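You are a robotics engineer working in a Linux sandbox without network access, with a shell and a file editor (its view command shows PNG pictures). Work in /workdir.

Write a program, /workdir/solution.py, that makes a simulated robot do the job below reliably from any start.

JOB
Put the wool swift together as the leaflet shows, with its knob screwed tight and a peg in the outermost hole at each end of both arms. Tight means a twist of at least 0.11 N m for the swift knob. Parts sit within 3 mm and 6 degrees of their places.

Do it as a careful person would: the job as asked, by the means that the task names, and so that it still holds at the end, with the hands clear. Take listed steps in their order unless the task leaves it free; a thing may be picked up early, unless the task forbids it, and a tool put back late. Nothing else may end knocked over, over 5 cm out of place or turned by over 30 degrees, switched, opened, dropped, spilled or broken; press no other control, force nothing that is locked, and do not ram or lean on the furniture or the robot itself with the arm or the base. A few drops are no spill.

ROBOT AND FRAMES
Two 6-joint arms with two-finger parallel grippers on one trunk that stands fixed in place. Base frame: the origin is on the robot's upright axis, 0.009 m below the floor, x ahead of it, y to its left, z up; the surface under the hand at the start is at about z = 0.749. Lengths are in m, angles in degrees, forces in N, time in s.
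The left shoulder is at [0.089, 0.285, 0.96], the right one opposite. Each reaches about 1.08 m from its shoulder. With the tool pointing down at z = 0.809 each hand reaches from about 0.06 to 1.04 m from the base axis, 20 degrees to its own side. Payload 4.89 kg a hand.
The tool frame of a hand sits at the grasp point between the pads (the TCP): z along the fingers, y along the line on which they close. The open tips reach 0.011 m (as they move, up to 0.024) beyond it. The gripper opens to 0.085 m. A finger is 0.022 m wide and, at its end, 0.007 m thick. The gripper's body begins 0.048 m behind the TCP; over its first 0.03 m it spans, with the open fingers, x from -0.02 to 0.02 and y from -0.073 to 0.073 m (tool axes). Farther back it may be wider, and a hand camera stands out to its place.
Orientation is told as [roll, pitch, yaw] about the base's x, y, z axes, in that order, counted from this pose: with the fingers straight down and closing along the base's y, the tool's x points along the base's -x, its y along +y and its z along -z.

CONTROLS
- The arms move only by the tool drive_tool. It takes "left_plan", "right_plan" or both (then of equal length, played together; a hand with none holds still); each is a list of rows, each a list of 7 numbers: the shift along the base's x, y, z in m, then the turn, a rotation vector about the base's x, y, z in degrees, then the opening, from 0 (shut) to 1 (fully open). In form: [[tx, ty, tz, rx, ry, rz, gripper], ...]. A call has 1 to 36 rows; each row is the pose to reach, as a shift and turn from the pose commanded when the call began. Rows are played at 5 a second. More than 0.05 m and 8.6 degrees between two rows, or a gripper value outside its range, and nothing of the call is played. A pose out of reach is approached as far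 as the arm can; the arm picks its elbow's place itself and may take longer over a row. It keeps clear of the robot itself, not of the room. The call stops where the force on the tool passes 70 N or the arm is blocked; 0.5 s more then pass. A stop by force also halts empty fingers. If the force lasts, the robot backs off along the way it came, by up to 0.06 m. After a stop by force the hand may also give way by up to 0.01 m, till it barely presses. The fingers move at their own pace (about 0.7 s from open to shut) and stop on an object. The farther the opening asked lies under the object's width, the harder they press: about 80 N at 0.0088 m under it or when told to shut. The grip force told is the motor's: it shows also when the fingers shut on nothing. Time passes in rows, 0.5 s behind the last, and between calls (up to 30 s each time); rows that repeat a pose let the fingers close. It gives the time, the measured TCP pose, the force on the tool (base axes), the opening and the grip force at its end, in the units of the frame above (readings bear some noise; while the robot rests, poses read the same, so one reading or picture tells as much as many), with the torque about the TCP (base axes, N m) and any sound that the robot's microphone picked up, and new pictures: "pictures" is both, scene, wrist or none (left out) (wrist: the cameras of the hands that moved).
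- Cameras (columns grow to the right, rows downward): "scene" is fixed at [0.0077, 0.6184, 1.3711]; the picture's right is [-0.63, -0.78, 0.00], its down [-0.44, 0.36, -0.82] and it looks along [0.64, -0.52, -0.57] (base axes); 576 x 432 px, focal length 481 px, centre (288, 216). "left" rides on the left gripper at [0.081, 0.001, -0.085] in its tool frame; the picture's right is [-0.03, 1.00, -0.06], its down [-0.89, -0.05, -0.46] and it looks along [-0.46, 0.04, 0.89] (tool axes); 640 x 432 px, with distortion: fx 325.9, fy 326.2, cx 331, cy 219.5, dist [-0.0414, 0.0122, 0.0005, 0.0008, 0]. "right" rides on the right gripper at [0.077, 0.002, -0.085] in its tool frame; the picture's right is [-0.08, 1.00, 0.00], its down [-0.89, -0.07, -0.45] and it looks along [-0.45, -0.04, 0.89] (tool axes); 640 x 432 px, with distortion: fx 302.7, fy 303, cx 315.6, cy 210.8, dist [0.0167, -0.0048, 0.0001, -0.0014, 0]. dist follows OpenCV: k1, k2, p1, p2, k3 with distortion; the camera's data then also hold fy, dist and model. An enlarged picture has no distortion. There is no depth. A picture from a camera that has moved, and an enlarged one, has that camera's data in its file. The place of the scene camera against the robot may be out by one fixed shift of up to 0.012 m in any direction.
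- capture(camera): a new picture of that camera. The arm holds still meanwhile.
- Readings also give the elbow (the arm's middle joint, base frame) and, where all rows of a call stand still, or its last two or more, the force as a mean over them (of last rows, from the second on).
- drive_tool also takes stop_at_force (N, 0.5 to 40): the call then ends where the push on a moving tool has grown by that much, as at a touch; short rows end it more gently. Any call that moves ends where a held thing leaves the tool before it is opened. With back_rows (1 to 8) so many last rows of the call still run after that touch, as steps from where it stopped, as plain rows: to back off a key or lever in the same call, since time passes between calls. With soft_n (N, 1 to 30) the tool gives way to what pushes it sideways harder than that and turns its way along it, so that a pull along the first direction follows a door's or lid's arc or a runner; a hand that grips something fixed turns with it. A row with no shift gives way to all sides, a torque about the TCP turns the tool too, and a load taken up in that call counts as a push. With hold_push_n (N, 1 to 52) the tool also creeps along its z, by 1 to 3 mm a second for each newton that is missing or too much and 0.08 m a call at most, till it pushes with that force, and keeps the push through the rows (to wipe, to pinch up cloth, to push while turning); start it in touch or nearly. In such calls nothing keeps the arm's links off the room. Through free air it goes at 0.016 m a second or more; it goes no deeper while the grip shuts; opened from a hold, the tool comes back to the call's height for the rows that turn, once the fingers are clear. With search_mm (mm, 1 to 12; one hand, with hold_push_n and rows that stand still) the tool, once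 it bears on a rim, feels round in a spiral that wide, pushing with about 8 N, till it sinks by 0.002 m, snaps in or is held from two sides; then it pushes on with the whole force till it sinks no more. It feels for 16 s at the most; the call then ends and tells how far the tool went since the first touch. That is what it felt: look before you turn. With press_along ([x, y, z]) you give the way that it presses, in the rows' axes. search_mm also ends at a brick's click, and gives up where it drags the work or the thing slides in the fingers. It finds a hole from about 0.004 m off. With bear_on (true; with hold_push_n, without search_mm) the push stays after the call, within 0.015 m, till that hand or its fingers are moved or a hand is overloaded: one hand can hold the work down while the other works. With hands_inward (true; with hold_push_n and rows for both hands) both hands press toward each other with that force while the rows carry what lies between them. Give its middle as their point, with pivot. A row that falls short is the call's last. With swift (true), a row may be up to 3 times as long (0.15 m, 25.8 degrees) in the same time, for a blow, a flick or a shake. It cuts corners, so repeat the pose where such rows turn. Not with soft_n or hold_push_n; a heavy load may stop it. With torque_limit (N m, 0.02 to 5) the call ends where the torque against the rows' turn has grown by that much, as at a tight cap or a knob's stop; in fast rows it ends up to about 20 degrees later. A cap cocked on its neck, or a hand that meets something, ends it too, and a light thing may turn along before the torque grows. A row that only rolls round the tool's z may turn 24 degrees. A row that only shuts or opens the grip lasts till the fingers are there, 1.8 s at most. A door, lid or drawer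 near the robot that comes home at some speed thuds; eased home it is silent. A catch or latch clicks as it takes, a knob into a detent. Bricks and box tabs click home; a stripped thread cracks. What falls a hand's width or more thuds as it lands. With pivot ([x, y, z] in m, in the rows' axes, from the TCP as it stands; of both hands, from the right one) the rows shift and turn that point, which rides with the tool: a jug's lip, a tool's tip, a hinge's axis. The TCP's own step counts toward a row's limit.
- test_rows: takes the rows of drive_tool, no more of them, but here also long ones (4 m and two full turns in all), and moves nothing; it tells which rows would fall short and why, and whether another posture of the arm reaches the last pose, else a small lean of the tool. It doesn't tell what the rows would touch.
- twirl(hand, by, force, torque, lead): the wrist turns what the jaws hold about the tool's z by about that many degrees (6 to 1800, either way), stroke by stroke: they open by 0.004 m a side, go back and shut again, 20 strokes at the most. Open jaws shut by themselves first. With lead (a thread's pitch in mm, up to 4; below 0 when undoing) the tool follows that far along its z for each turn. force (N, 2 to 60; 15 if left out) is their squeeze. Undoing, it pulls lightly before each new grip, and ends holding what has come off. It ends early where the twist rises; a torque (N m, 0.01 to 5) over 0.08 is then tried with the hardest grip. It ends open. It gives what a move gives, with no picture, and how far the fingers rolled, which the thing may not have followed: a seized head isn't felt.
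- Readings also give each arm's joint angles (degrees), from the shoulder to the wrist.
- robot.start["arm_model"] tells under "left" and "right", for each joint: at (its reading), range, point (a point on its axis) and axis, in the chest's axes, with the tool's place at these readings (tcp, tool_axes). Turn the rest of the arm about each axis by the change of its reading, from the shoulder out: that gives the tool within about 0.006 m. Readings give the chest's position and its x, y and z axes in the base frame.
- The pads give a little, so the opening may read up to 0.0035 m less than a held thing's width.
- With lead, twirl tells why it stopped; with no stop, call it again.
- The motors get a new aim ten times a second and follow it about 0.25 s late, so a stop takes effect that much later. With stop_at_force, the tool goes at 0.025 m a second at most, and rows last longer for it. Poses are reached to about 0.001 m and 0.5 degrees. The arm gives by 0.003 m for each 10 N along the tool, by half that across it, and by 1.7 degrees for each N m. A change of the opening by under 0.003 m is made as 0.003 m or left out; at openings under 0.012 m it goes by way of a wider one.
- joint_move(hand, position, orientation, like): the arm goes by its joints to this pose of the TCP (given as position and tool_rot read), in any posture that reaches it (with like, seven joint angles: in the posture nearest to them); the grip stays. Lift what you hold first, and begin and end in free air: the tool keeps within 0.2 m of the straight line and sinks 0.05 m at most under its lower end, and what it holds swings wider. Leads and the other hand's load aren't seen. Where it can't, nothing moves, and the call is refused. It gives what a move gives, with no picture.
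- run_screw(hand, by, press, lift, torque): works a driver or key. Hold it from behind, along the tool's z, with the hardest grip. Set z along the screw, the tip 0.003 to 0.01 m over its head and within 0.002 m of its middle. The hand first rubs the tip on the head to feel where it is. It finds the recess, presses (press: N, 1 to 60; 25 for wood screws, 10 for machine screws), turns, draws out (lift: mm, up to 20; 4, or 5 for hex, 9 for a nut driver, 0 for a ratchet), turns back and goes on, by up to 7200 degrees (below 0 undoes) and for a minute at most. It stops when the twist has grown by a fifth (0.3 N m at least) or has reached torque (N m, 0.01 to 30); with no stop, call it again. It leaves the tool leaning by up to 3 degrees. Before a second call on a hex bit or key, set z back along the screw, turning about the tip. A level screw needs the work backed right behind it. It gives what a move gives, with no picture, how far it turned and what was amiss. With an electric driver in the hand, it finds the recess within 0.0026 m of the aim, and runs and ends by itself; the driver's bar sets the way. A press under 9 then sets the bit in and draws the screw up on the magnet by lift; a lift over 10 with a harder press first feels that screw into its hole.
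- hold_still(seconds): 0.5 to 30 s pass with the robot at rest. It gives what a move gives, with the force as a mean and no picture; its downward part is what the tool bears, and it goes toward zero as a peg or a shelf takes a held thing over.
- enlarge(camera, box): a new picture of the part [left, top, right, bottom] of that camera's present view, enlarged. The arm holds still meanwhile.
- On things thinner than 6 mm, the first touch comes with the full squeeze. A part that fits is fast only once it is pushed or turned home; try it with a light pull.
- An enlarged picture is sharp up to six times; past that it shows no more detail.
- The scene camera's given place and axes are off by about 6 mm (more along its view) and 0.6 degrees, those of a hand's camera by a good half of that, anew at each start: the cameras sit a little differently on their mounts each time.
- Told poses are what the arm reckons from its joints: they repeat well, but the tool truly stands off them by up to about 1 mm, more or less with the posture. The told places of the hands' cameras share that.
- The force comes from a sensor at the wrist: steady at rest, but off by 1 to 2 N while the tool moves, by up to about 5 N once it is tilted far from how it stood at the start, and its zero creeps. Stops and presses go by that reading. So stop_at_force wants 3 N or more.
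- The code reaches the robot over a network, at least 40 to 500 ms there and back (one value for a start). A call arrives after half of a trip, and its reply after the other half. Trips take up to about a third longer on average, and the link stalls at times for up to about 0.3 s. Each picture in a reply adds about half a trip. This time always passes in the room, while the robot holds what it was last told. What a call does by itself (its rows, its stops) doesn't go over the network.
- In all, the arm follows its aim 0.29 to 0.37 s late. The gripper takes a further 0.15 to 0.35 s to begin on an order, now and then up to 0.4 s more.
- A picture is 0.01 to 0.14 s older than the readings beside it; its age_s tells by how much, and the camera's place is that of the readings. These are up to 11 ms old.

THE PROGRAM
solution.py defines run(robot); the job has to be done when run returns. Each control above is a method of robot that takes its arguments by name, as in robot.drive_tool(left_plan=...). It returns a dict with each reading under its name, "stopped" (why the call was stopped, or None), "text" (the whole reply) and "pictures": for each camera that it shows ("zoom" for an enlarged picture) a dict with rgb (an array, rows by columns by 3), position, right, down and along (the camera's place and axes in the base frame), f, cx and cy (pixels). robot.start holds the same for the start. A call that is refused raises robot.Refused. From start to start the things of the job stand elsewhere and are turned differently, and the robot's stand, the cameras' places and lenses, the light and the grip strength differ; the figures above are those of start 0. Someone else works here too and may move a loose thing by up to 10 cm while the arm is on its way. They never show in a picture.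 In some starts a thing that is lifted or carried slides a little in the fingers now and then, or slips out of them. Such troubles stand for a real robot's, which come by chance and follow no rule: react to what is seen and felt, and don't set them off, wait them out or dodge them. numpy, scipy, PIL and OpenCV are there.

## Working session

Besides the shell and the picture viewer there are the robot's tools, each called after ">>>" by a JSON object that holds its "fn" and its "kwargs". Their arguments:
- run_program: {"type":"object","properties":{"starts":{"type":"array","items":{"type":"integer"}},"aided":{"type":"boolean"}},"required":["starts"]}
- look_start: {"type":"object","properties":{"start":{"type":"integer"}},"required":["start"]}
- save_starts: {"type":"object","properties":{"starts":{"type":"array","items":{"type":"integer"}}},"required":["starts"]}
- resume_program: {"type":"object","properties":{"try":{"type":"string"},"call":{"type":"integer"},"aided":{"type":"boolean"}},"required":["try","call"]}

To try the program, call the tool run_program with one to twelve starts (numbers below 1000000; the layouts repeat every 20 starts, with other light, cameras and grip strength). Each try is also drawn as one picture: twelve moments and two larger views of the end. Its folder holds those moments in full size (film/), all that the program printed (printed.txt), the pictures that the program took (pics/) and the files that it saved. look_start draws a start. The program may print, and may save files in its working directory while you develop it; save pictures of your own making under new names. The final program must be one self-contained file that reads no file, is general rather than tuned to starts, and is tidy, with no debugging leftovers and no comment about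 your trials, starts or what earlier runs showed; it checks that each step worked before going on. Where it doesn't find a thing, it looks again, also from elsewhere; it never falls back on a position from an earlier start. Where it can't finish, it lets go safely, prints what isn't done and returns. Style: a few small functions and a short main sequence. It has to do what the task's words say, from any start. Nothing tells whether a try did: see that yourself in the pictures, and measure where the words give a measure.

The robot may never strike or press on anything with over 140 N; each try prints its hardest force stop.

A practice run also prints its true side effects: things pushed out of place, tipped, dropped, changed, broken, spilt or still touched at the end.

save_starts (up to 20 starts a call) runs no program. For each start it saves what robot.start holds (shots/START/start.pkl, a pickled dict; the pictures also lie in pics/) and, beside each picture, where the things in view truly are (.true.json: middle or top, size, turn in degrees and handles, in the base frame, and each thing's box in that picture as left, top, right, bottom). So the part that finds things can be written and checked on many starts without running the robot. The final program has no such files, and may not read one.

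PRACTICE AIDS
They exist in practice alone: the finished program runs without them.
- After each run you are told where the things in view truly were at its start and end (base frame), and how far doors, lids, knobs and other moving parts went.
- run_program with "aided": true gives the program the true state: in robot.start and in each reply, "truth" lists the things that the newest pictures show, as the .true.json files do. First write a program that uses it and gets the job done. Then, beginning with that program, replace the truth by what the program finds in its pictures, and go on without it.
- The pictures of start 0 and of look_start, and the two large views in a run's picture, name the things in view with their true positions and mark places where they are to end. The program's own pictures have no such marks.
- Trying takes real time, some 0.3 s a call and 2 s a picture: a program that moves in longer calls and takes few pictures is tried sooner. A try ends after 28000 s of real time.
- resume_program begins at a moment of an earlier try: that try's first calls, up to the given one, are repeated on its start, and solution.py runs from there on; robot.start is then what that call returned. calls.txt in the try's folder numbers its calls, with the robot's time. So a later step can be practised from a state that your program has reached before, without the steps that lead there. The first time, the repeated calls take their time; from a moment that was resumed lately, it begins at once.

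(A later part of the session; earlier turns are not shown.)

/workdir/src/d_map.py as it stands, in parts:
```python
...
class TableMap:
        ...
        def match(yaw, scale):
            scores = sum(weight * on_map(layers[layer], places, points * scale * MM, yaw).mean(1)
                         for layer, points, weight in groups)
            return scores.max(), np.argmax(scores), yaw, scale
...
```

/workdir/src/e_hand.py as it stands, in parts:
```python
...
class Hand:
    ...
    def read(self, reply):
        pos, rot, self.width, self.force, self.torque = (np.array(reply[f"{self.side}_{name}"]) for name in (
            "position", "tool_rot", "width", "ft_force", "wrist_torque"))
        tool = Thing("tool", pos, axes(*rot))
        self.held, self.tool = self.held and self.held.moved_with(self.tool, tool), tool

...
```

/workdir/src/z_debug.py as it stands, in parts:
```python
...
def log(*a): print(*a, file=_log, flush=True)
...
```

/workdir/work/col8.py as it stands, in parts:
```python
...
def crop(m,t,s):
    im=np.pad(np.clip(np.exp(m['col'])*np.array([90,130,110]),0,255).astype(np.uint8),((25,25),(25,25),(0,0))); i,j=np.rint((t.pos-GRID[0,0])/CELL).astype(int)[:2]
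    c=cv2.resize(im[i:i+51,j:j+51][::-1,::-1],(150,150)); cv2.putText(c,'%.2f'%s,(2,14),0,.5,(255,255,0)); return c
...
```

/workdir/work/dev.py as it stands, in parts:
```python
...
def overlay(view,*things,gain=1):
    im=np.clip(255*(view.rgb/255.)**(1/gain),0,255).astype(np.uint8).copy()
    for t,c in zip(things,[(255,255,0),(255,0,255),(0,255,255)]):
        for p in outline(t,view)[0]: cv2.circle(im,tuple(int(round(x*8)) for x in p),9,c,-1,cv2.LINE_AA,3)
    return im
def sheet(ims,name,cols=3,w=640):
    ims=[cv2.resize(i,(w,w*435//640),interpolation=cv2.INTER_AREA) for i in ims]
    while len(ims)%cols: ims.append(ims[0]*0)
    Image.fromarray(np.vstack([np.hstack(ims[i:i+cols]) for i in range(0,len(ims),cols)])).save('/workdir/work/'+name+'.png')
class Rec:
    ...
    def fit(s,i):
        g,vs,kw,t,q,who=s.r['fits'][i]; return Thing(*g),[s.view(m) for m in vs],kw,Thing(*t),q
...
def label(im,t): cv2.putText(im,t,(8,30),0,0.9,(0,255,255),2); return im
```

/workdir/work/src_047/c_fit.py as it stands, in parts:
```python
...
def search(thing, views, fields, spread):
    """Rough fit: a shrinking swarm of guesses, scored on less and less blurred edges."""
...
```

```bash
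cd /workdir && n=$(grep -n "== set_peg" runs/048_start118/log.txt | head -1 | cut -d: -f1); tail -n +$n runs/048_start118/log.txt | head -135 | cut -c1-125 | grep -v "^ *[0-9]* *[0-9.]* l "
```

```text
== set_peg arm end call 482
== locate peg peg call 482
 483 1162.4 r n=8 [ 0.7752 -0.267   0.9165] [0.0, -0.3, -53.8] w49.6 F [0.3 0.2 0.1] Tz 0.04  
 485 1165.5 r n=3 [ 0.8379 -0.2241  0.9168] [0.3, 0.3, -54.3] w49.6 F [ 0.3  0.2 -0.3] Tz 0.04  
  FIT 118 peg n=2 q=0.97 [ 0.7833 -0.2117  0.8728] d [-0.5 -1.4  0.2] r [0. 0. 0.] yaw 125.9 s 1.066
== fetch peg peg call 486
 487 1168.1 r n=3 [ 0.7827 -0.2118  0.9173] [-0.2, -0.2, -53.9] w33.7 F [ 0.8 -0.2 -0.3] Tz 0.02  
 488 1169.7 r n=3 [ 0.7839 -0.212   0.9086] [0.1, 0.2, -54.2] w33.7 F [ 0.1 -0.1  0.5] Tz 0.04 {'stop_at_force': 5} 
  FIT 119 peg n=1 q=0.89 [ 0.7833 -0.2118  0.8728] d [ 0. -0.  0.] r [0. 0. 0.] yaw -54.1 s 1.066
 490 1173.8 r n=11 [ 0.7828 -0.2116  0.8611] [0.1, 0.2, -54.2] w33.7 F [ 0.2 -0.2 -0.2] Tz 0.04 {'stop_at_force': 5} 
 491 1176.2 r n=4 [ 0.7828 -0.2115  0.8613] [0.1, -0.3, -54.2] w17.7 F [0.6 0.1 1. ] Tz 0.03  
 492 1179.3 r n=10 [ 0.7825 -0.2118  1.0632] [0.1, -0.3, -54.2] w17.7 F [ 0.5 -0.3 -0.2] Tz 0.02  
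 493 1182.6 r n=11 [ 0.6806 -0.3543  1.0635] [-0.2, 0.5, 17.0] w17.7 F [ 1.2  0.1 -0.2] Tz 0.02  
  FIT 120 arm end n=1 q=0.90 [ 0.6682 -0.2583  0.8269] d [1.2 0.2 0. ] r [0.  0.  0.1] yaw -72.9 s 1.066
  FIT 121 arm end n=1 q=0.69 [ 0.667  -0.2603  0.8321] d [ 2.8 -1.6 -0.5] r [-0.   0.  -0.8] yaw -73.8 s 1.066
  FIT 122 arm end n=1 q=0.57 [ 0.6654 -0.2627  0.8382] d [ 4.9 -3.8 -0.3] r [-0.   0.  -1.2] yaw -74.2 s 1.066
 495 1185.8 r n=6 [ 0.6235 -0.17    1.0642] [0.1, 0.0, 16.9] w17.7 F [ 0.7 -0.5  0.1] Tz 0.01  
  FIT 123 arm end n=1 q=1.00 [ 0.6684 -0.2588  0.8267] d [ 1.8  0.3 -0.2] r [ 0.  0. -0.] yaw -73.0 s 1.066
  FIT 124 arm end n=1 q=0.51 [ 0.6662 -0.2573  0.8323] d [-0.2 -1.4 -0.3] r [-0.  -0.  -0.7] yaw -73.7 s 1.066
  FIT 125 arm end n=1 q=0.49 [ 0.6631 -0.2556  0.8379] d [-2.5 -3.9 -0.2] r [ 0.   0.  -0.5] yaw -73.5 s 1.066
 497 1188.5 r n=4 [ 0.6671 -0.2583  1.0648] [0.0, -0.6, 16.9] w17.7 F [ 0.6 -0.1 -0.2] Tz 0.02  
 498 1193.9 r n=22 [ 0.6679 -0.2586  0.9638] [0.0, -0.6, 17.0] w17.7 F [0.6 0.2 0.4] Tz 0.03 {'stop_at_force': 5} 
  FIT 126 peg n=1 q=0.94 [ 0.6682 -0.2591  0.9751] d [-0.2 -0.6 -0.2] r [ 0.3 -0.1 -0. ] yaw 17.0 s 1.066
  FIT 127 peg n=1 q=0.79 [ 0.6675 -0.2592  0.9692] d [-1.  -0.5 -6.1] r [ 0.3 -1.9 -0. ] yaw 17.0 s 1.066
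  FIT 128 peg n=1 q=0.68 [ 0.6672 -0.2593  0.9642] d [-1.4 -0.5 -1.1] r [ 0.3 -3.1  0. ] yaw 17.0 s 1.066
  FIT 129 peg n=1 q=0.63 [ 0.6666 -0.2595  0.9592] d [-1.9 -0.5  3.8] r [ 0.4 -4.5 -0. ] yaw 17.0 s 1.066
 500 1197.1 r n=5 [ 0.6678 -0.2587  0.9459] [-0.2, -0.1, 17.5] w17.7 F [ 0.8 -0.2  0.2] Tz 0.04 {'stop_at_force': 5} 
  FIT 130 peg n=1 q=1.00 [ 0.6684 -0.2588  0.9572] d [ 0.3  0.3 -0. ] r [0. 0. 0.] yaw 17.5 s 1.066
  FIT 131 arm end n=1 q=0.81 [ 0.6687 -0.2587  0.8276] d [ 0.2  0.6 -0.2] r [-0.  0.  0.] yaw -73.0 s 1.066
  FIT 132 peg n=1 q=1.00 [ 0.6684 -0.2587  0.9572] d [ 0.1  0.  -0. ] r [0. 0. 0.] yaw 17.5 s 1.066
  FIT 133 arm end n=1 q=0.74 [ 0.6688 -0.2586  0.8273] d [ 0.   0.1 -0.2] r [-0.  -0.   0.1] yaw -72.9 s 1.066
 503 1200.6 r n=4 [ 0.668  -0.2589  0.9455] [-0.2, -0.1, 17.5] w17.7 F [ 0.5  0.2 -0.1] Tz 0.01  
  FIT 134 peg n=1 q=1.00 [ 0.6686 -0.2589  0.9568] d [ 0. -0. -0.] r [0. 0. 0.] yaw 17.5 s 1.066
  FIT 135 arm end n=1 q=0.79 [ 0.6688 -0.2587  0.8273] d [ 0.   0.1 -0.3] r [-0.  -0.   0.1] yaw -72.9 s 1.066
 505 1203.2 r n=4 [ 0.6683 -0.2588  0.9455] [-0.2, -0.1, 17.5] w17.7 F [ 1.1  0.1 -0.5] Tz 0.02  
  FIT 136 peg n=1 q=1.00 [ 0.669  -0.2588  0.9568] d [0. 0. 0.] r [0. 0. 0.] yaw 17.5 s 1.066
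  FIT 137 arm end n=1 q=0.75 [ 0.6687 -0.2587  0.8273] d [ 0.   0.  -0.3] r [-0.  -0.   0.1] yaw -72.9 s 1.066
 507 1205.2 r n=1 [ 0.6683 -0.2589  0.9456] [-0.2, -0.1, 17.5] w17.7 F [ 1.   0.2 -0.3] Tz 0.02  
 508 1208.7 r n=12 [ 0.6685 -0.2588  0.9297] [-0.2, -0.1, 17.5] w17.7 F [0.6 0.3 0.3] Tz 0.05 {'stop_at_force': 5} 
  FIT 138 arm end n=1 q=0.49 [ 0.6687 -0.2587  0.8267] d [ 0.  -0.  -0.8] r [0. 0. 0.] yaw -73.0 s 1.066
  FIT 139 arm end n=1 q=0.50 [ 0.6687 -0.2587  0.8266] d [0.1 0.  2.6] r [0. 0. 0.] yaw -73.0 s 1.066
 510 1211.5 r n=5 [ 0.6686 -0.2588  0.9249] [-0.2, -0.1, 17.5] w17.7 F [ 0.3  0.3 -0.1] Tz 0.04 {'stop_at_force': 5} 
  FIT 140 arm end n=1 q=0.47 [ 0.6687 -0.2587  0.8271] d [ 0.1 -0.  -0.4] r [0. 0. 0.] yaw -73.0 s 1.066
  FIT 141 arm end n=1 q=0.47 [ 0.6688 -0.2587  0.8268] d [0.1 0.1 8.2] r [0. 0. 0.] yaw -73.0 s 1.066
 512 1214.7 r n=6 [ 0.6685 -0.2589  0.9188] [-0.2, -0.1, 17.5] w17.7 F [0.3 0.  0.1] Tz 0.04 {'stop_at_force': 5} 
 513 1217.0 r n=4 [ 0.6686 -0.2589  0.9189] [-0.4, 0.4, 17.5] w33.2 F [ 0.4 -0.1  0.1] Tz 0.03  
== set_peg arm end call 513
== locate peg peg call 513
 514 1218.8 r n=4 [ 0.6685 -0.2588  0.9731] [-0.4, 0.3, 17.5] w33.2 F [ 0.4 -0.2  0. ] Tz 0.01  
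 515 1222.1 r n=11 [ 0.7564 -0.3171  0.9719] [-0.1, -0.1, -54.3] w33.2 F [ 0.5  0.4 -0.1] Tz 0.02  
 517 1224.6 r n=4 [ 0.8465 -0.2523  0.9734] [0.1, -0.1, -54.2] w33.2 F [0.2 0.6 0. ] Tz 0.02  
  FIT 142 peg n=2 q=0.94 [ 0.7895 -0.2651  0.8726] d [-1.2 -1.7  0.1] r [0. 0. 0.] yaw 125.9 s 1.066
== fetch peg peg call 518
 519 1228.1 r n=3 [ 0.79   -0.2655  0.9728] [0.2, -0.1, -54.3] w33.2 F [0.2 0.3 0.4] Tz 0.02  
 520 1232.0 r n=14 [ 0.7898 -0.2643  0.9087] [0.1, -0.1, -53.8] w33.2 F [0.6 0.  0.8] Tz 0.04 {'stop_at_force': 5} 
  FIT 143 peg n=1 q=0.88 [ 0.7894 -0.2651  0.8726] d [-0.1 -0.   0. ] r [0. 0. 0.] yaw -54.1 s 1.066
 522 1235.9 r n=11 [ 0.7892 -0.2649  0.8609] [-0.4, -0.1, -54.3] w33.2 F [0.9 0.4 0.8] Tz 0.03 {'stop_at_force': 5} 
 523 1238.3 r n=4 [ 0.7892 -0.2649  0.8611] [-0.5, 0.4, -54.3] w17.7 F [0.3 0.1 1.5] Tz 0.03  
 524 1241.4 r n=10 [ 0.7885 -0.2651  1.0645] [-0.3, 0.3, -54.3] w17.7 F [ 0.5  0.2 -0.2] Tz 0.01  
 525 1244.6 r n=11 [0.5616 0.033  1.0642] [0.0, -0.1, 17.0] w17.7 F [ 1.1 -0.2  0. ] Tz 0.02  
  FIT 144 arm end n=1 q=0.00 [0.5898 0.1414 0.827 ] d [ -1.  -41.9   0.1] r [0.  0.  0.6] yaw 107.6 s 1.066
  FIT 145 arm end n=1 q=0.00 [0.5935 0.1422 0.8326] d [ -1.3 -45.7   0.1] r [-0.  -0.   3.1] yaw 110.1 s 1.066
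  FIT 146 arm end n=1 q=0.00 [0.5924 0.1401 0.8381] d [ -2.8 -44.    0. ] r [0.  0.  4.9] yaw 111.8 s 1.066
 527 1247.9 r n=6 [0.5055 0.2179 1.065 ] [0.0, -0.1, 16.9] w17.7 F [ 0.1 -0.5  0. ] Tz 0.02  
  FIT 147 arm end n=1 q=0.05 [0.5843 0.1393 0.827 ] d [ -1.5 -36.    0.1] r [0.  0.  0.2] yaw 107.2 s 1.066
  FIT 148 arm end n=1 q=0.02 [0.5818 0.1396 0.8326] d [ -0.4 -33.7   0.1] r [0.  0.  0.5] yaw 107.5 s 1.066
  FIT 149 arm end n=1 q=0.03 [0.5796 0.14   0.8383] d [  0.9 -31.7   0. ] r [-0.   0.   0.3] yaw 107.3 s 1.066
 529 1250.7 r n=4 [0.4769 0.3107 1.0644] [0.0, -0.1, 16.9] w17.7 F [1.1 0.  0.1] Tz 0.01  
  FIT 150 arm end n=1 q=0.02 [0.5836 0.1392 0.827 ] d [ -1.4 -35.3   0.1] r [0.  0.  0.6] yaw 107.6 s 1.066
  FIT 151 arm end n=1 q=0.02 [0.5809 0.1409 0.8326] d [  1.1 -33.3   0. ] r [-0.   0.  -0.1] yaw 106.8 s 1.066
  FIT 152 arm end n=1 q=0.05 [0.5784 0.1424 0.8383] d [  3.6 -31.2  -0.1] r [ 0.  -0.  -0.4] yaw 106.6 s 1.066
 531 1254.9 r n=11 [ 0.5898 -0.0606  1.0651] [0.0, 0.4, 17.4] w17.7 F [0.1 0.3 0.3] Tz 0.02  
  FIT 153 arm end n=1 q=0.00 [0.5798 0.1346 0.8268] d [ -4.7 -30.4  -0.1] r [0.  0.  0.1] yaw 107.0 s 1.066
  FIT 154 arm end n=1 q=0.00 [0.579  0.1334 0.8323] d [ -5.5 -29.2  -0.2] r [-0.  -0.  -0.1] yaw 106.9 s 1.066
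  FIT 155 arm end n=1 q=0.00 [0.5776 0.1306 0.8376] d [ -7.6 -27.1  -0.2] r [-0.  -0.   0.2] yaw 107.2 s 1.066
!! TROUBLE in set_peg an arm's end was not seen where it should be
== let_go call 532
== set_down right peg call 533
== put right peg 0.7713869917404015 call 533
 534 1260.9 r n=11 [ 0.7894 -0.2652  1.0646] [-0.3, 0.2, -54.5] w17.7 F [1.4 0.6 0. ] Tz 0.03  
 535 1268.5 r n=33 [ 0.7894 -0.2642  0.9068] [-0.3, 0.2, -54.4] w17.7 F [0.7 0.  0.3] Tz 0.03 {'stop_at_force': 5} 
  FIT 156 peg n=1 q=0.93 [ 0.7897 -0.2651  0.9185] d [ 0.7 -0.4  0.2] r [ 0.8 -0.   0. ] yaw -54.4 s 1.066
  FIT 157 peg n=1 q=0.93 [ 0.7897 -0.2651  0.9185] d [ 0.7 -0.4  0.2] r [ 0.8 -0.  -0. ] yaw -54.4 s 1.066
  FIT 158 peg n=1 q=0.60 [ 0.789  -0.2639  0.9078] d [-0.6 -0.2 -0.6] r [ 0.7 -3.1 -0. ] yaw -54.4 s 1.066
  FIT 159 peg n=1 q=0.63 [ 0.7899 -0.2651  0.9069] d [ 0.9 -0.2  8.5] r [ 0.6 -2.6 -0. ] yaw -54.4 s 1.066
 537 1271.9 r n=5 [ 0.7889 -0.2642  0.8893] [-1.6, 0.6, -54.4] w17.7 F [0.5 0.  0.1] Tz 0.03 {'stop_at_force': 5} 
 538 1273.7 r n=4 [ 0.7897 -0.2641  0.889 ] [-1.8, 0.6, -54.4] w17.7 F [0.5 0.  0.7] Tz 0.01  
 539 1274.9 r n=1 [ 0.7897 -0.2641  0.889 ] [-1.8, 0.6, -54.4] w17.7 F [0.7 0.  0.7] Tz 0.01  
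 540 1277.3 r n=13 [ 0.7897 -0.2641  0.877 ] [-1.8, 0.6, -54.4] w17.7 F [0.6 0.8 1.1] Tz 0.04 {'stop_at_force': 5} stopped in
 541 1278.7 r n=9 [ 0.7896 -0.264   0.877 ] [-1.8, 0.6, -54.4] w17.7 F [0.5 0.5 1.6] Tz 0.04 {'stop_at_force': 5} stopped in 
 542 1280.3 r n=3 [ 0.7892 -0.264   0.9069] [-1.9, 0.6, -54.4] w17.7 F [ 0.8  0.1 -0.5] Tz 0.01  
 543 1281.8 r n=2 [ 0.79   -0.2651  0.9068] [-1.3, 0.6, -53.4] w17.7 F [0.1 0.  0.1] Tz 0.01 {'stop_at_force': 5} 
  FIT 160 peg n=1 q=0.89 [ 0.7899 -0.2653  0.9184] d [-0.8 -0.1 -0.1] r [ 0.1  0.  -0. ] yaw -53.4 s 1.066
  FIT 161 peg n=1 q=0.88 [ 0.7899 -0.2652  0.9185] d [-0.9 -0.1 -0. ] r [ 0.1 -0.   0. ] yaw -53.4 s 1.066
  FIT 162 peg n=1 q=0.75 [ 0.7891 -0.2644  0.9097] d [-2.  -0.2  1.2] r [ 0.1 -2.5 -0. ] yaw -53.4 s 1.066
  FIT 163 peg n=1 q=0.67 [ 0.7901 -0.2656  0.9066] d [-0.5 -0.2  8. ] r [ 0.  -2.4 -0. ] yaw -53.4 s 1.066
 545 1285.1 r n=5 [ 0.7894 -0.2655  0.8887] [-1.3, 0.6, -53.4] w17.7 F [0.9 0.5 0.6] Tz 0.03 {'stop_at_force': 5} 
 546 1286.9 r n=4 [ 0.7898 -0.2654  0.8888] [-1.4, 0.2, -53.4] w17.7 F [ 1.2  0.  -0.1] Tz 0.0  
 547 1288.9 r n=4 [ 0.7901 -0.2654  0.8886] [-1.4, 0.2, -53.4] w17.7 F [ 0.   0.3 -0.3] Tz 0.01  
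 548 1290.7 r n=4 [ 0.7897 -0.2654  0.8886] [-1.4, 0.2, -53.4] w17.7 F [ 1.3 -0.5 -0.4] Tz 0.02  
 549 1292.6 r n=4 [ 0.7894 -0.2648  0.8889] [-1.4, 0.2, -53.4] w17.7 F [ 0.5 -0.1 -0.1] Tz 0.0  
 550 1293.8 r n=1 [ 0.7895 -0.2648  0.8887] [-1.4, 0.2, -53.4] w17.7 F [0.8 0.1 0.1] Tz 0.01  
 551 1297.1 r n=12 [ 0.7898 -0.2648  0.8609] [-1.4, 0.2, -53.4] w17.7 F [0.6 0.1 1.1] Tz 0.01 {'stop_at_force': 5} stopped in
 552 1299.3 r n=4 [ 0.7898 -0.2648  0.861 ] [-1.4, 0.2, -53.4] w33.2 F [0.3 0.1 0.7] Tz 0.01  
 553 1301.2 r n=4 [ 0.7898 -0.2647  0.8609] [-1.4, 0.2, -53.4] w33.2 F [0.6 0.2 1. ] Tz 0.02  
== survey -0.04 call 553
 554 1303.9 r n=8 [ 0.7891 -0.2649  1.0298] [-1.4, 0.2, -53.4] w33.2 F [ 1.1  0.3 -0.2] Tz -0.01  
 555 1307.9 r n=14 [ 0.4202 -0.5996  1.0807] [-0.2, -0.1, 0.1] w33.2 F [1.  0.5 0. ] Tz -0.01  
 569 1330.5 r n=5 [ 0.4605 -0.4901  1.1392] [0.2, 6.0, 0.1] w33.2 F [-0.2  0.5  0.3] Tz 0.03  
 571 1334.0 r n=9 [ 0.4597 -0.1895  1.1399] [0.1, 6.2, -0.4] w33.2 F [0.3 0.2 0.1] Tz 0.02  
 573 1337.0 r n=6 [ 0.6201 -0.1908  1.14  ] [-0.1, -0.1, -0.1] w33.2 F [0.8 0.  0.2] Tz 0.0  
 575 1339.6 r n=5 [ 0.7602 -0.1903  1.1403] [-0.1, -14.0, 0.3] w33.2 F [ 0.8  0.  -0.7] Tz 0.01  
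 577 1343.0 r n=9 [ 0.7603 -0.4898  1.1399] [0.0, -13.9, 0.2] w33.2 F [ 1.3  0.2 -1.3] Tz -0.01  
 579 1345.8 r n=5 [ 0.6195 -0.49    1.14  ] [-0.1, 0.0, 0.0] w33.2 F [0.7 0.2 0.3] Tz 0.01  
 581 1348.7 r n=7 [ 0.4199 -0.5995  1.0804] [-0.1, 0.0, 0.0] w33.2 F [0.9 0.4 0.3] Tz 0.02  
  MAP lower arm [ 0.6086 -0.0626  0.8269] yaw 90 score 0.79
  MAP peg block [ 0.7797 -0.2947  0.7713] yaw 96 score 0.98
== inspect peg right call 581
 582 1356.6 r n=11 [ 0.6491 -0.3063  0.9725] [0.0, -0.1, -0.5] w33.2 F [0.3 0.3 0.4] Tz 0.01  
 584 1359.0 r n=3 [ 0.6487 -0.2291  0.9729] [0.1, -0.2, 0.0] w33.2 F [0.4 0.2 0.1] Tz 0.02  
  FIT 164 peg n=2 q=0.12 [ 0.5895 -0.2659  0.9321] d [-18.1   1.5   3.1] r [ 0.  0. -0.] yaw -0.2 s 1.066
  FIT 165 peg n=2 q=0.07 [ 0.6113 -0.2682  0.923 ] d [ 3.7  2.  -0.3] r [ 0. -0.  0.] yaw -0.2 s 1.066
  FIT 166 peg n=2 q=0.15 [ 0.6088 -0.2727  0.9184] d [1.2 0.2 0.9] r [-0.  0. -0.] yaw -0.2 s 1.066
 586 1363.7 r n=10 [ 0.6619 -0.2491  0.9729] [-0.2, 0.1, 61.9] w33.2 F [0.  0.2 0.3] Tz 0.0  
 588 1365.9 r n=3 [ 0.5922 -0.2132  0.9737] [0.3, -0.1, 61.8] w33.2 F [ 0.8  0.  -0.1] Tz 0.0  
  FIT 167 peg n=2 q=0.18 [ 0.6113 -0.2668  0.9288] d [ 3.6  0.7 -0.2] r [ 0.  0. -0.] yaw -0.2 s 1.066
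  FIT 168 peg n=2 q=0.11 [ 0.6101 -0.2626  0.922 ] d [ 2.4  7.6 -1.5] r [ 0. -0.  0.] yaw -0.2 s 1.066
```

```bash
cd /workdir && cat > work/brief.py <<'E'
"""brief.py RUN [from-call [to-call]] : compact log (best of consecutive fits, steps, stops)"""
import sys,re
run=sys.argv[1]; lo=int(sys.argv[2]) if len(sys.argv)>2 else 0; hi=int(sys.argv[3]) if len(sys.argv)>3 else 1e9
pat=sys.argv[4] if len(sys.argv)>4 else ''
call=0;t=0;grp=[];out=[]
def flush():
    global grp
    if grp:
        b=max(grp,key=lambda m:float(m[4])); 
        out.append("  %d t%.0f #%s %s q%s [%s] d[%s] y%s"%(call,t,b[1],b[2],b[4],' '.join(b[5].split()),' '.join(b[6].split()),b[8]))
    grp=[]
for l in open('/workdir/runs/%s/log.txt'%run):
    m=re.match(r"\s+FIT (\d+) (.*) n=(\d) q=(\S+) \[(.*?)\] d \[(.*?)\] r \[(.*?)\] yaw (\S+)",l)
    ok=lo<=call<=hi
    if m:
        if ok:
            if grp and grp[0][2]!=m[2]: flush()
            grp.append(m)
        continue
    flush()
    m=re.match(r"\s*(\d+)\s+([\d.]+) [lr] n=",l)
    if m:
        call=int(m[1]);t=float(m[2])
        if ok and 'stopped' in l: out.append(' '.join(l.split())[:75]+' STOP')
    elif ok and not re.match("== (fetch|let_go|put) ",l): out.append(l.rstrip()[:110])
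flush()
print('\n'.join(o for o in out if re.search(pat,o)))
E
python work/brief.py 048_start118 553 2000 "arm|TROUBLE|==|MAP" | grep -v "locate\|set_down"
```

```text
== survey -0.04 call 553
  MAP lower arm [ 0.6086 -0.0626  0.8269] yaw 90 score 0.79
  MAP peg block [ 0.7797 -0.2947  0.7713] yaw 96 score 0.98
== inspect peg right call 581
!! TROUBLE in inspect the peg does not sit in its place
== inspect peg left call 589
!! TROUBLE in inspect the peg does not sit in its place
== set_peg arm end call 599
  616 t1428 #191 arm end q0.47 [0.6105 -0.2674 0.8269] d[1.4 2.8 -0.1] y-89.6
  618 t1431 #194 arm end q0.44 [0.6107 -0.2677 0.8269] d[1.7 3. -0.] y-89.5
  620 t1434 #197 arm end q0.64 [0.6108 -0.2673 0.8269] d[1.3 3. -0.] y-89.6
  622 t1438 #200 arm end q0.76 [0.6102 -0.268 0.8271] d[2. 2.5 0.2] y-89.6
!! TROUBLE in set_peg the peg was not seen where it should be
== survey 0.02 call 640
  MAP lower arm [ 0.6086 -0.0646  0.8269] yaw 88 score 0.77
  MAP peg block [ 0.7802 -0.294   0.7713] yaw 97 score 0.99
== inspect peg right call 668
!! TROUBLE in inspect the peg does not sit in its place
== set_peg arm end call 676
  691 t1579 #233 arm end q0.45 [0.5975 -0.2702 0.8268] d[4.5 -1.9 -0.1] y-91.2
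  693 t1582 #238 arm end q0.41 [0.5955 -0.2587 0.8379] d[-6.6 -4.4 0.1] y-94.1
  695 t1585 #239 arm end q0.44 [0.6 -0.26 0.8267] d[-5.8 0.1 -0.2] y-92.7
  697 t1589 #244 arm end q0.44 [0.5943 -0.2804 0.8386] d[15.1 -4.7 -0.5] y-94.0
!! TROUBLE in set_peg an arm's end was not seen where it should be
== survey -0.02 call 708
  MAP lower arm [ 0.6087 -0.0626  0.8269] yaw 87 score 0.82
  MAP peg block [ 0.804  -0.292   0.7713] yaw 96 score 1.01
== inspect peg right call 736
!! TROUBLE in inspect the peg does not sit in its place
== set_peg arm end call 744
  759 t1714 #271 arm end q0.45 [0.5956 -0.2712 0.8326] d[5.6 -2.7 -0.1] y-90.8
  761 t1717 #273 arm end q0.39 [0.5997 -0.2636 0.8268] d[-2.2 1.1 -0.1] y-92.8
  763 t1719 #277 arm end q0.43 [0.5983 -0.2564 0.832] d[-9.2 -0.7 -0.3] y-93.5
  765 t1724 #279 arm end q0.47 [0.5994 -0.2738 0.8265] d[8. 1.2 -0.4] y-94.3
!! TROUBLE in set_peg an arm's end was not seen where it should be
== survey 0.06 call 777
  MAP lower arm [ 0.6084 -0.0706  0.8269] yaw 88 score 0.78
  MAP peg block [ 0.784  -0.288   0.7713] yaw 92 score 0.99
== inspect peg right call 805
!! TROUBLE in inspect the peg does not sit in its place
== set_peg arm end call 813
  828 t1850 #307 arm end q0.39 [0.5963 -0.2699 0.8269] d[4.3 -4.2 -0.1] y-92.4
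  830 t1853 #312 arm end q0.46 [0.5959 -0.259 0.8379] d[-6.4 -5. 0.] y-94.1
  832 t1856 #313 arm end q0.42 [0.6 -0.2605 0.8266] d[-5.4 -0.9 -0.4] y-92.7
  834 t1860 #317 arm end q0.49 [0.597 -0.2768 0.8323] d[11.2 -3.3 -0.6] y-93.4
!! TROUBLE in set_peg an arm's end was not seen where it should be
== survey -0.06 call 851
  MAP lower arm [ 0.6087 -0.0626  0.8269] yaw 88 score 0.83
  MAP peg block [ 0.7801 -0.2967  0.7713] yaw 97 score 0.98
== inspect peg right call 879
!! TROUBLE in inspect the peg does not sit in its place
== set_peg arm end call 887
  902 t1996 #344 arm end q0.41 [0.596 -0.2701 0.8268] d[4.4 -3.4 -0.1] y-92.4
  904 t1999 #347 arm end q0.41 [0.5997 -0.2637 0.8268] d[-2.1 0.1 -0.1] y-92.8
  906 t2002 #352 arm end q0.40 [0.5992 -0.2523 0.8371] d[-13.2 -1. -0.4] y-92.0
  908 t2006 #354 arm end q0.48 [0.5974 -0.2771 0.8325] d[11.5 -1.7 -0.4] y-91.1
!! TROUBLE in set_peg an arm's end was not seen where it should be
== survey 0 call 929
  MAP lower arm [ 0.6087 -0.0626  0.8269] yaw 88 score 0.80
  MAP peg block [ 0.7802 -0.294   0.7713] yaw 97 score 1.01
== inspect peg right call 957
!! TROUBLE in inspect the peg does not sit in its place
== set_peg arm end call 965
  980 t2148 #385 arm end q0.39 [0.5961 -0.2701 0.8269] d[4.4 -3.3 -0.] y-92.4
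  982 t2151 #388 arm end q0.41 [0.5995 -0.2637 0.8269] d[-2.1 -0.2 -0.] y-92.8
  984 t2154 #391 arm end q0.35 [0.6004 -0.2602 0.8266] d[-5.7 0.6 -0.3] y-92.9
  986 t2158 #394 arm end q0.49 [0.5995 -0.2736 0.8265] d[7.8 0.2 -0.4] y-93.7
!! TROUBLE in set_peg an arm's end was not seen where it should be
```

```bash
cd /workdir && cat work/show.py; C=4 W=420 python work/show.py 048_start118 166 167 191 200 233 239
```

```text
exec(open('/workdir/work/dev.py').read())
ims=[]; cols=int(os.environ.get('C',4)); w=int(os.environ.get('W',480))
for a in sys.argv[1:]:
    if '_' in a: R=Rec(a); continue
    g,vs,kw,t,q=R.fit(int(a))
    if os.environ.get('REFIT'): t,q=fit(g,vs,**kw)
    ims+=[label(overlay(v,*([] if os.environ.get('RAW') else [t]),gain=1.4),'%s %s %.2f'%(a,t.kind,q)) for v in vs]
sheet(ims,'o',cols,w)
```

View /workdir/work/o.png

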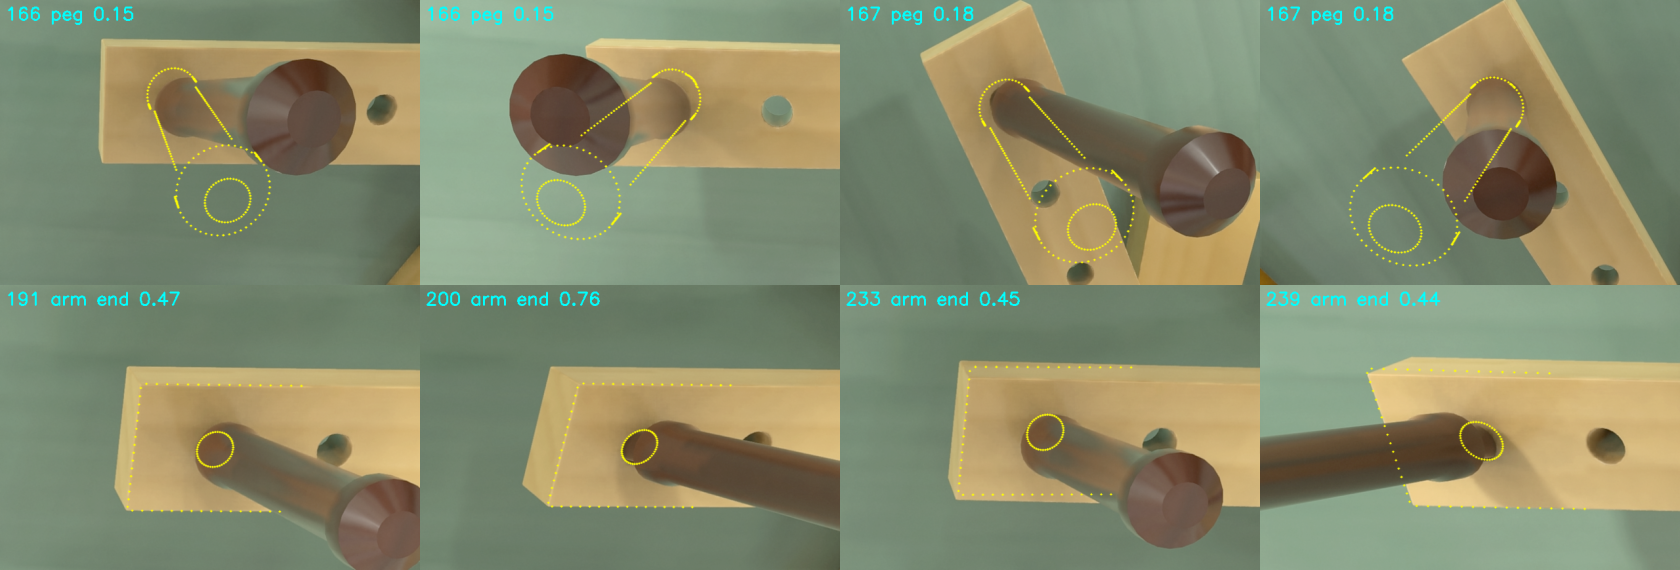

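```bash
cd /workdir && ls runs/048_start118/ runs/048_start118/film; python - <<'E'
from PIL import Image
im=Image.open('/workdir/runs/048_start118/film.png'); print(im.size)
w,h=im.size; im.crop((0,int(h*0.58),w,h)).save('/workdir/work/o.png')
E
```

```text
runs/048_start118/:
calls.txt
film
film.png
log.txt
pics
printed.txt
rec.pkl
solution.py

runs/048_start118/film:
00_0s.png
01_48s.png
02_105s.png
03_208s.png
04_336s.png
05_514s.png
06_748s.png
07_930s.png
08_1148s.png
09_1489s.png
10_1834s.png
11_2199s.png
(1280, 1000)
```

View /workdir/work/o.png

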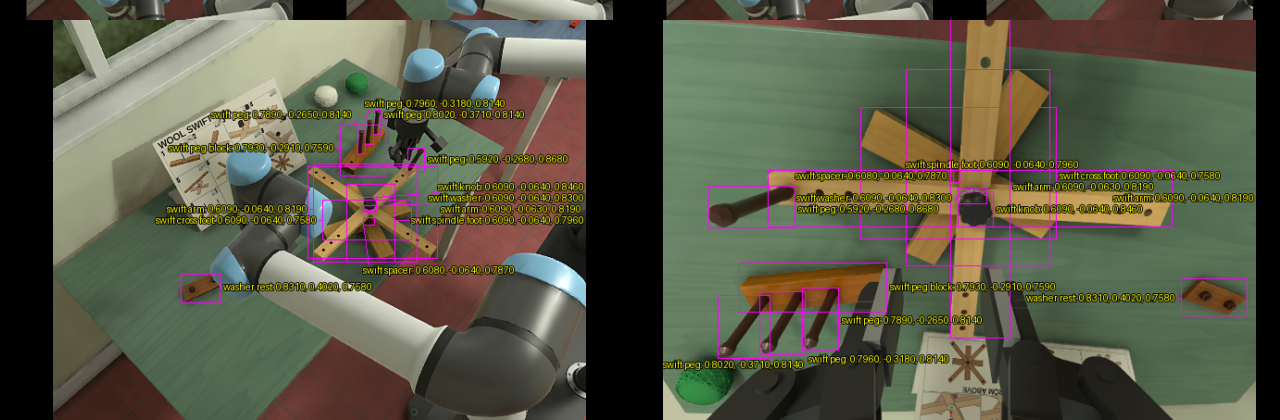

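```bash
cd /workdir && grep "== set_peg\|TROUBLE in set_peg\|SOUND\|== survey" runs/048_start101/log.txt | tr '\n' ';'; echo; grep "== set_peg\|TROUBLE in set_peg\|SOUND\|== survey" runs/048_start115/log.txt | tr '\n' ';'; echo; for s in 101 112 113 114 115 116 117 118 119 120 121 122; do echo -n "$s:$(grep -m1 ' peg n=' runs/048_start$s/log.txt | awk '{print $NF}') "; done; for s in 100 102 103 104 105 106 107 108 109 110 111; do echo -n "$s:$(grep -m1 ' peg n=' runs/041_start$s/log.txt | awk '{print $NF}') "; done
```

```text
== survey 0 call 0;== survey 0.04 call 105;== set_peg arm end call 495;!! TROUBLE in set_peg an arm's end was not seen where it should be;== survey -0.04 call 523;== set_peg arm end call 560;== set_peg arm end call 604;== set_peg arm end call 679;!! TROUBLE in set_peg no peg was seen;== survey 0.02 call 696;== set_peg arm end call 733;== set_peg arm end call 770;   SOUND thud;!! TROUBLE in set_peg an arm's end was not seen where it should be;== survey -0.02 call 886;== set_peg arm end call 948;   SOUND thud;!! TROUBLE in set_peg the peg slipped out of the fingers;== survey 0.06 call 978;== set_peg arm end call 1006;== set_peg arm end call 1104;!! TROUBLE in set_peg the right hand met something on its way down;== survey -0.06 call 1118;== set_peg arm end call 1150;!! TROUBLE in set_peg the right hand met something on its way down;== survey 0 call 1176;== set_peg arm end call 1208;!! TROUBLE in set_peg the right hand met something on its way down;
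== survey 0 call 0;== survey 0.04 call 174;== set_peg arm end call 447;== set_peg arm end call 493;!! TROUBLE in set_peg a peg did not go into its hole;== survey -0.04 call 763;== set_peg arm end call 803;== set_peg arm end call 851;== set_peg arm end call 888;!! TROUBLE in set_peg no peg was seen;== survey 0.02 call 904;== set_peg arm end call 946;
101:1.063 112:0.925 113:0.971 114:0.942 115:1.029 116:1.001 117:1.046 118:1.066 119:0.946 120:0.974 121:1.060 122:1.072 100:0.975 102:0.994 103:0.995 104:1.014 105:0.926 106:1.010 107:1.005 108:0.950 109:1.035 110:1.031 111:1.031 
```

```bash
cd /workdir && python work/brief.py 048_start101 484 800 "arm|TROUBLE|==|MAP|STOP|SOUND" | grep -v "locate\|set_down" | head -75; echo; python work/brief.py 048_start115 485 590 "arm|TROUBLE|==|MAP|STOP|SOUND" | grep -v "locate\|set_down" | head -45
```

```text
486 1032.2 r n=36 [ 0.6045 -0.2324 0.8609] [0.0, -0.1, 164.5] w33.3 F [-0.2 STOP
== inspect knob right call 489
== set_peg arm end call 495
  506 t1067 #116 arm end q0.07 [0.595 -0.433 0.8254] d[-0.9 8. 0.] y-94.4
  508 t1070 #120 arm end q0.04 [0.5901 -0.4353 0.8311] d[1.8 3.4 0.1] y-94.5
  510 t1072 #122 arm end q0.06 [0.5927 -0.4321 0.8253] d[-1.7 5.7 -0.] y-94.5
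  512 t1075 #127 arm end q0.10 [0.5609 -0.4214 0.8364] d[-9.9 -26.7 0.4] y-93.0
!! TROUBLE in set_peg an arm's end was not seen where it should be
521 1096.5 r n=12 [ 0.8157 -0.1645 0.8601] [-0.5, 0.3, -47.6] w17.2 F [-0.4 STOP
== survey -0.04 call 523
  MAP lower arm [ 0.6029 -0.2323  0.8259] yaw 120 score 0.96
  MAP peg block [ 0.8087 -0.0779  0.7699] yaw 112 score 0.94
== inspect peg right call 551
!! TROUBLE in inspect the peg does not sit in its place
== set_peg arm end call 560
  580 t1193 #166 arm end q1.00 [0.7068 -0.4083 0.8253] d[3.9 4.3 -0.] y-60.0
  582 t1196 #169 arm end q1.00 [0.7068 -0.408 0.8254] d[3.6 4.5 0.1] y-60.0
  587 t1209 #177 arm end q0.82 [0.7067 -0.4084 0.8252] d[0.2 -0.5 0.4] y-59.9
  587 t1209 #179 arm end q0.83 [0.7066 -0.4084 0.8254] d[-0. -0.1 0.2] y-59.9
  590 t1211 #181 arm end q0.81 [0.7066 -0.4083 0.8255] d[-0.1 0. 0.3] y-59.9
  592 t1213 #183 arm end q0.81 [0.7068 -0.4082 0.8255] d[-0.1 0.1 0.3] y-59.9
  594 t1215 #185 arm end q0.81 [0.7068 -0.4083 0.8255] d[-0.1 0.2 0.2] y-59.9
  596 t1217 #187 arm end q0.80 [0.7069 -0.4083 0.8255] d[-0. 0.3 0.2] y-59.9
  599 t1221 #188 arm end q0.66 [0.7066 -0.4084 0.8256] d[0. -0.1 0.3] y-59.9
  601 t1223 #191 arm end q0.49 [0.7069 -0.4084 0.8246] d[0.1 0.2 8.4] y-59.9
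== set_peg arm end call 604
  616 t1252 #194 arm end q1.00 [0.5029 -0.0556 0.8257] d[-0.6 -3.8 0.3] y120.0
  618 t1254 #197 arm end q1.00 [0.5038 -0.0566 0.8257] d[-1.9 -4.1 0.3] y120.0
  623 t1264 #205 arm end q0.83 [0.503 -0.0563 0.8277] d[-0. -0.1 -0.1] y120.1
  623 t1264 #207 arm end q0.83 [0.503 -0.0564 0.8277] d[-0.1 -0. -0.1] y120.2
  626 t1267 #209 arm end q0.83 [0.5034 -0.0566 0.8277] d[-0.5 -0.2 -0.1] y120.1
  628 t1268 #211 arm end q0.80 [0.503 -0.0567 0.8276] d[-0.3 0.2 -0.1] y120.1
  630 t1270 #213 arm end q0.83 [0.503 -0.0567 0.8276] d[-0.3 0.2 -0.1] y120.1
  632 t1272 #215 arm end q0.85 [0.5031 -0.0566 0.8276] d[-0.2 0. -0.1] y120.1
  634 t1274 #217 arm end q0.85 [0.5031 -0.0565 0.8276] d[-0.2 0. -0.1] y120.1
  636 t1276 #219 arm end q0.84 [0.5031 -0.0565 0.8276] d[-0.1 -0. -0.1] y120.2
  638 t1278 #221 arm end q0.84 [0.5032 -0.0565 0.8277] d[-0.3 -0.1 -0.1] y120.1
  640 t1280 #223 arm end q0.82 [0.5032 -0.0565 0.8276] d[-0.2 -0. -0.1] y120.1
  642 t1282 #225 arm end q0.81 [0.5032 -0.0565 0.8275] d[-0.2 -0.1 -0.2] y120.2
  644 t1284 #227 arm end q0.82 [0.5031 -0.0566 0.8277] d[-0.3 -0. -0.1] y120.2
  646 t1286 #229 arm end q0.81 [0.5032 -0.0565 0.8276] d[-0.3 -0.1 -0.1] y120.1
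  648 t1288 #231 arm end q0.83 [0.5032 -0.0566 0.8276] d[-0.3 -0.1 -0.2] y120.1
  651 t1292 #233 arm end q0.68 [0.503 -0.0564 0.8253] d[-0.1 0. 1.1] y120.1
  655 t1300 #234 arm end q0.96 [0.5032 -0.0558 0.8258] d[-0.9 -4. 0.5] y120.0
  657 t1302 #237 arm end q1.00 [0.5039 -0.0565 0.8256] d[-1.8 -4.3 0.3] y120.0
  662 t1312 #245 arm end q0.79 [0.5031 -0.0568 0.8272] d[-0.4 0.3 0.1] y120.0
  662 t1312 #247 arm end q0.77 [0.5031 -0.0568 0.8274] d[-0. 0. 0.2] y120.1
  665 t1314 #249 arm end q0.88 [0.5033 -0.0565 0.8274] d[0.1 -0.2 0.2] y120.1
  667 t1316 #251 arm end q0.84 [0.5033 -0.0565 0.8274] d[0.1 -0.3 0.2] y120.1
  669 t1318 #253 arm end q0.80 [0.5032 -0.0565 0.8273] d[0.1 -0.2 0.1] y120.1
  671 t1320 #255 arm end q0.80 [0.5033 -0.0565 0.8273] d[0.1 -0.3 0.] y120.1
  674 t1324 #257 arm end q0.70 [0.5031 -0.0567 0.8268] d[0.1 -0. 3.1] y120.0
  676 t1327 #259 arm end q0.53 [0.5032 -0.0566 0.8257] d[0.2 -0.1 7.5] y120.0
== set_peg arm end call 679
  MAP fallen peg [ 0.7564 -0.0369  0.7614] yaw 111 score 0.86
== find_fallen left fallen peg call 679
  MAP fallen peg [ 0.4992 -0.1875  0.7614] yaw 147 score 0.66
== find_fallen right fallen peg call 685
  MAP fallen peg [ 0.4815 -0.1999  0.7614] yaw 147 score 0.88
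== find_fallen right fallen peg call 690
!! TROUBLE in set_peg no peg was seen
== survey 0.02 call 696
  MAP lower arm [ 0.6029 -0.2323  0.8259] yaw 120 score 0.88
  MAP peg block [ 0.8019 -0.0794  0.7699] yaw 107 score 0.92
== inspect peg right call 724
== inspect peg right call 729
== set_peg arm end call 733
  744 t1447 #289 arm end q1.00 [0.7807 -0.1301 0.8257] d[5. -1.4 -0.2] y30.1
  746 t1450 #292 arm end q0.98 [0.781 -0.1301 0.8256] d[5.3 -1.6 -0.3] y30.1
  751 t1460 #300 arm end q0.73 [0.7811 -0.1301 0.825] d[0.2 0.1 -0.] y30.2
  751 t1460 #302 arm end q0.79 [0.7811 -0.1302 0.8251] d[-0.1 -0.1 0.] y30.2
  754 t1462 #304 arm end q0.80 [0.7811 -0.1304 0.8252] d[-0.2 -0.2 0.1] y30.2
  756 t1464 #306 arm end q0.76 [0.781 -0.1304 0.8251] d[-0.3 -0.2 0.1] y30.2
  758 t1466 #308 arm end q0.80 [0.781 -0.1302 0.8251] d[-0.2 0. 0.1] y30.2
  760 t1468 #310 arm end q0.77 [0.781 -0.1304 0.8252] d[-0.2 -0.2 0.2] y30.2

  485 t1115 #135 arm end q0.84 [0.849 -0.0753 0.8256] d[-0.1 0.2 -0.3] y-9.0
  488 t1120 #136 arm end q0.62 [0.8489 -0.0756 0.8252] d[-0.1 -0. -0.7] y-9.0
  490 t1122 #138 arm end q0.56 [0.8489 -0.0755 0.8255] d[-0.2 0.1 -0.4] y-9.0
== set_peg arm end call 493
  507 t1160 #142 arm end q0.94 [0.4598 -0.0134 0.8248] d[-2.2 -5. 0.3] y171.1
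  509 t1163 #145 arm end q1.00 [0.4602 -0.0134 0.8249] d[-2.6 -5.1 0.4] y171.0
  514 t1174 #153 arm end q0.80 [0.46 -0.0142 0.8259] d[-0.1 0.6 0.3] y171.0
  514 t1174 #155 arm end q0.81 [0.46 -0.0143 0.8261] d[-0. 0.1 0.2] y171.0
  517 t1177 #157 arm end q0.85 [0.4601 -0.014 0.8261] d[-0. -0.2 0.2] y171.0
  519 t1179 #159 arm end q0.82 [0.46 -0.0141 0.826] d[0.1 -0.1 0.2] y171.0
  521 t1182 #161 arm end q0.81 [0.4601 -0.0141 0.826] d[-0. -0.1 0.1] y171.0
  523 t1184 #163 arm end q0.86 [0.4598 -0.0142 0.8261] d[0.2 0. 0.2] y171.0
  525 t1186 #165 arm end q0.85 [0.4598 -0.0142 0.8261] d[0.2 0. 0.2] y171.0
  527 t1189 #167 arm end q0.83 [0.46 -0.0142 0.8261] d[0. -0. 0.3] y171.1
  529 t1191 #169 arm end q0.83 [0.4601 -0.0142 0.8261] d[-0. 0. 0.2] y171.0
  531 t1194 #171 arm end q0.84 [0.4601 -0.0142 0.826] d[-0.1 0. 0.1] y171.0
  533 t1196 #173 arm end q0.82 [0.4601 -0.0142 0.8261] d[-0.1 0. 0.2] y171.0
  535 t1198 #175 arm end q0.84 [0.4601 -0.0142 0.8261] d[-0.1 0. 0.2] y171.0
  538 t1204 #177 arm end q0.69 [0.4597 -0.0142 0.8196] d[0.3 0.1 -2.8] y171.0
  542 t1212 #178 arm end q0.98 [0.4598 -0.0133 0.8249] d[-2.1 -5.1 0.4] y171.0
  544 t1214 #182 arm end q1.00 [0.4584 -0.0148 0.8293] d[-0.9 -3.5 -0.6] y171.1
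  549 t1225 #189 arm end q0.81 [0.4597 -0.0141 0.8257] d[0. 0.4 0.4] y171.1
  549 t1225 #191 arm end q0.81 [0.4597 -0.0142 0.826] d[-0. 0.1 0.3] y171.0
  552 t1228 #193 arm end q0.83 [0.4598 -0.0141 0.8261] d[-0.1 -0. 0.4] y171.0
  554 t1230 #195 arm end q0.86 [0.4598 -0.0141 0.8261] d[-0.1 0. 0.4] y171.0
  556 t1233 #197 arm end q0.89 [0.4598 -0.0141 0.826] d[-0.1 0. 0.3] y171.0
  559 t1238 #199 arm end q0.66 [0.4596 -0.0142 0.8175] d[0.1 0.1 -4.7] y171.1
  563 t1246 #200 arm end q1.00 [0.4598 -0.0132 0.8249] d[-2.1 -5.2 0.4] y171.0
  565 t1248 #203 arm end q1.00 [0.4601 -0.0132 0.8248] d[-2.4 -5.3 0.3] y170.9
  570 t1259 #211 arm end q0.90 [0.4597 -0.0141 0.8257] d[0.1 0.8 0.4] y171.0
  570 t1259 #213 arm end q0.88 [0.4597 -0.0141 0.826] d[-0. 0.1 0.3] y171.0
  573 t1262 #215 arm end q0.82 [0.4599 -0.0141 0.8261] d[-0.2 -0. 0.3] y171.0
  575 t1264 #217 arm end q0.84 [0.4599 -0.014 0.826] d[-0.2 -0.1 0.3] y171.0
  578 t1269 #219 arm end q0.67 [0.4596 -0.0141 0.8188] d[0.1 0.1 -3.5] y171.0
  582 t1277 #220 arm end q1.00 [0.4596 -0.0132 0.8249] d[-2. -5.2 0.4] y170.9
  584 t1280 #223 arm end q1.00 [0.46 -0.0133 0.8249] d[-2.3 -5.1 0.4] y171.0
  589 t1290 #231 arm end q0.83 [0.46 -0.0138 0.8258] d[-0.3 0.3 0.4] y171.0
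  589 t1290 #233 arm end q0.81 [0.46 -0.0139 0.8261] d[-0. 0.1 0.2] y170.9
```

```bash
cd /workdir && awk '$1==511,$1==541' runs/048_start115/log.txt | cut -c1-118 | grep -v "arm end" | sed -n '1,9p;28,40p'; cat > work/two.py <<'E'
exec(open('/workdir/work/dev.py').read())
R=Rec(sys.argv[1]); ims=[]
for a in map(int,sys.argv[2:]):
    g,vs,kw,t,q=R.fit(a); p=R.fit(a-1)[3]
    ims+=[label(overlay(vs[0],t,*[p]*(p.kind=='peg'),gain=1.4),'%s %.2f'%(a,q))]
sheet(ims,'o',3,560)
E
python work/two.py 048_start115 135 175 177 197 199 219
```

```text
 511 1165.8 r n=4 [ 0.4604 -0.0129  1.0556] [-0.2, -0.3, 81.3] w16.5 F [ 0.8 -0.5 -0.4] Tz 0.0  
 512 1170.9 r n=21 [ 0.4599 -0.0138  0.9574] [0.1, 0.1, 81.7] w16.5 F [ 1.4 -0.3 -0.3] Tz 0.01 {'stop_at_force': 5} 
  FIT 148 peg n=1 q=0.80 [ 0.4598 -0.0136  0.9687] d [ 0.1  0.1 -0.5] r [-0.   0.6  0. ] yaw 81.7 s 1.029
  FIT 149 peg n=1 q=0.88 [ 0.4599 -0.0132  0.964 ] d [ 0.5  0.1 -5.2] r [-0.  -0.2  0. ] yaw 81.7 s 1.029
  FIT 150 peg n=1 q=0.87 [ 0.4599 -0.0129  0.9636] d [0.9 0.1 4.4] r [-0. -0.  0.] yaw 81.7 s 1.029
  FIT 151 peg n=1 q=0.87 [ 0.46   -0.0125  0.9633] d [ 1.2  0.2 14. ] r [-0.   0.1 -0. ] yaw 81.7 s 1.029
 514 1174.0 r n=5 [ 0.4598 -0.0138  0.9392] [-0.2, -0.3, 81.7] w16.5 F [ 1.6 -0.5 -0.6] Tz 0.01 {'stop_at_force': 5} 
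  FIT 152 peg n=1 q=1.00 [ 0.4597 -0.0139  0.9505] d [-0.2 -0.1  0. ] r [0. 0. 0.] yaw 81.7 s 1.029
  FIT 154 peg n=1 q=0.99 [ 0.4597 -0.014   0.9505] d [-0.1 -0.   0. ] r [0. 0. 0.] yaw 81.7 s 1.029
 535 1198.5 r n=4 [ 0.4596 -0.0131  0.9388] [-0.2, -0.3, 81.7] w16.5 F [ 1.8 -0.6 -0.6] Tz 0.01  
  FIT 174 peg n=1 q=1.00 [ 0.4597 -0.0134  0.9501] d [ 0. -0. -0.] r [0. 0. 0.] yaw 81.7 s 1.029
 537 1200.4 r n=1 [ 0.4596 -0.0131  0.9388] [-0.2, -0.3, 81.7] w16.5 F [ 1.6 -0.3 -0.7] Tz 0.01  
 538 1203.5 r n=11 [ 0.46   -0.0132  0.9244] [-0.2, -0.3, 81.7] w16.5 F [ 0.9 -0.1  0. ] Tz 0.02 {'stop_at_force': 5} 
 540 1207.5 r n=12 [ 0.4598 -0.0133  0.9441] [-0.2, -0.3, 81.7] w16.5 F [ 1.3 -0.1 -1.2] Tz -0.01  
 541 1209.7 r n=6 [ 0.4595 -0.0137  1.0567] [-0.1, -0.3, 81.7] w16.5 F [ 0.9 -0.3 -1.1] Tz 0.01  
```

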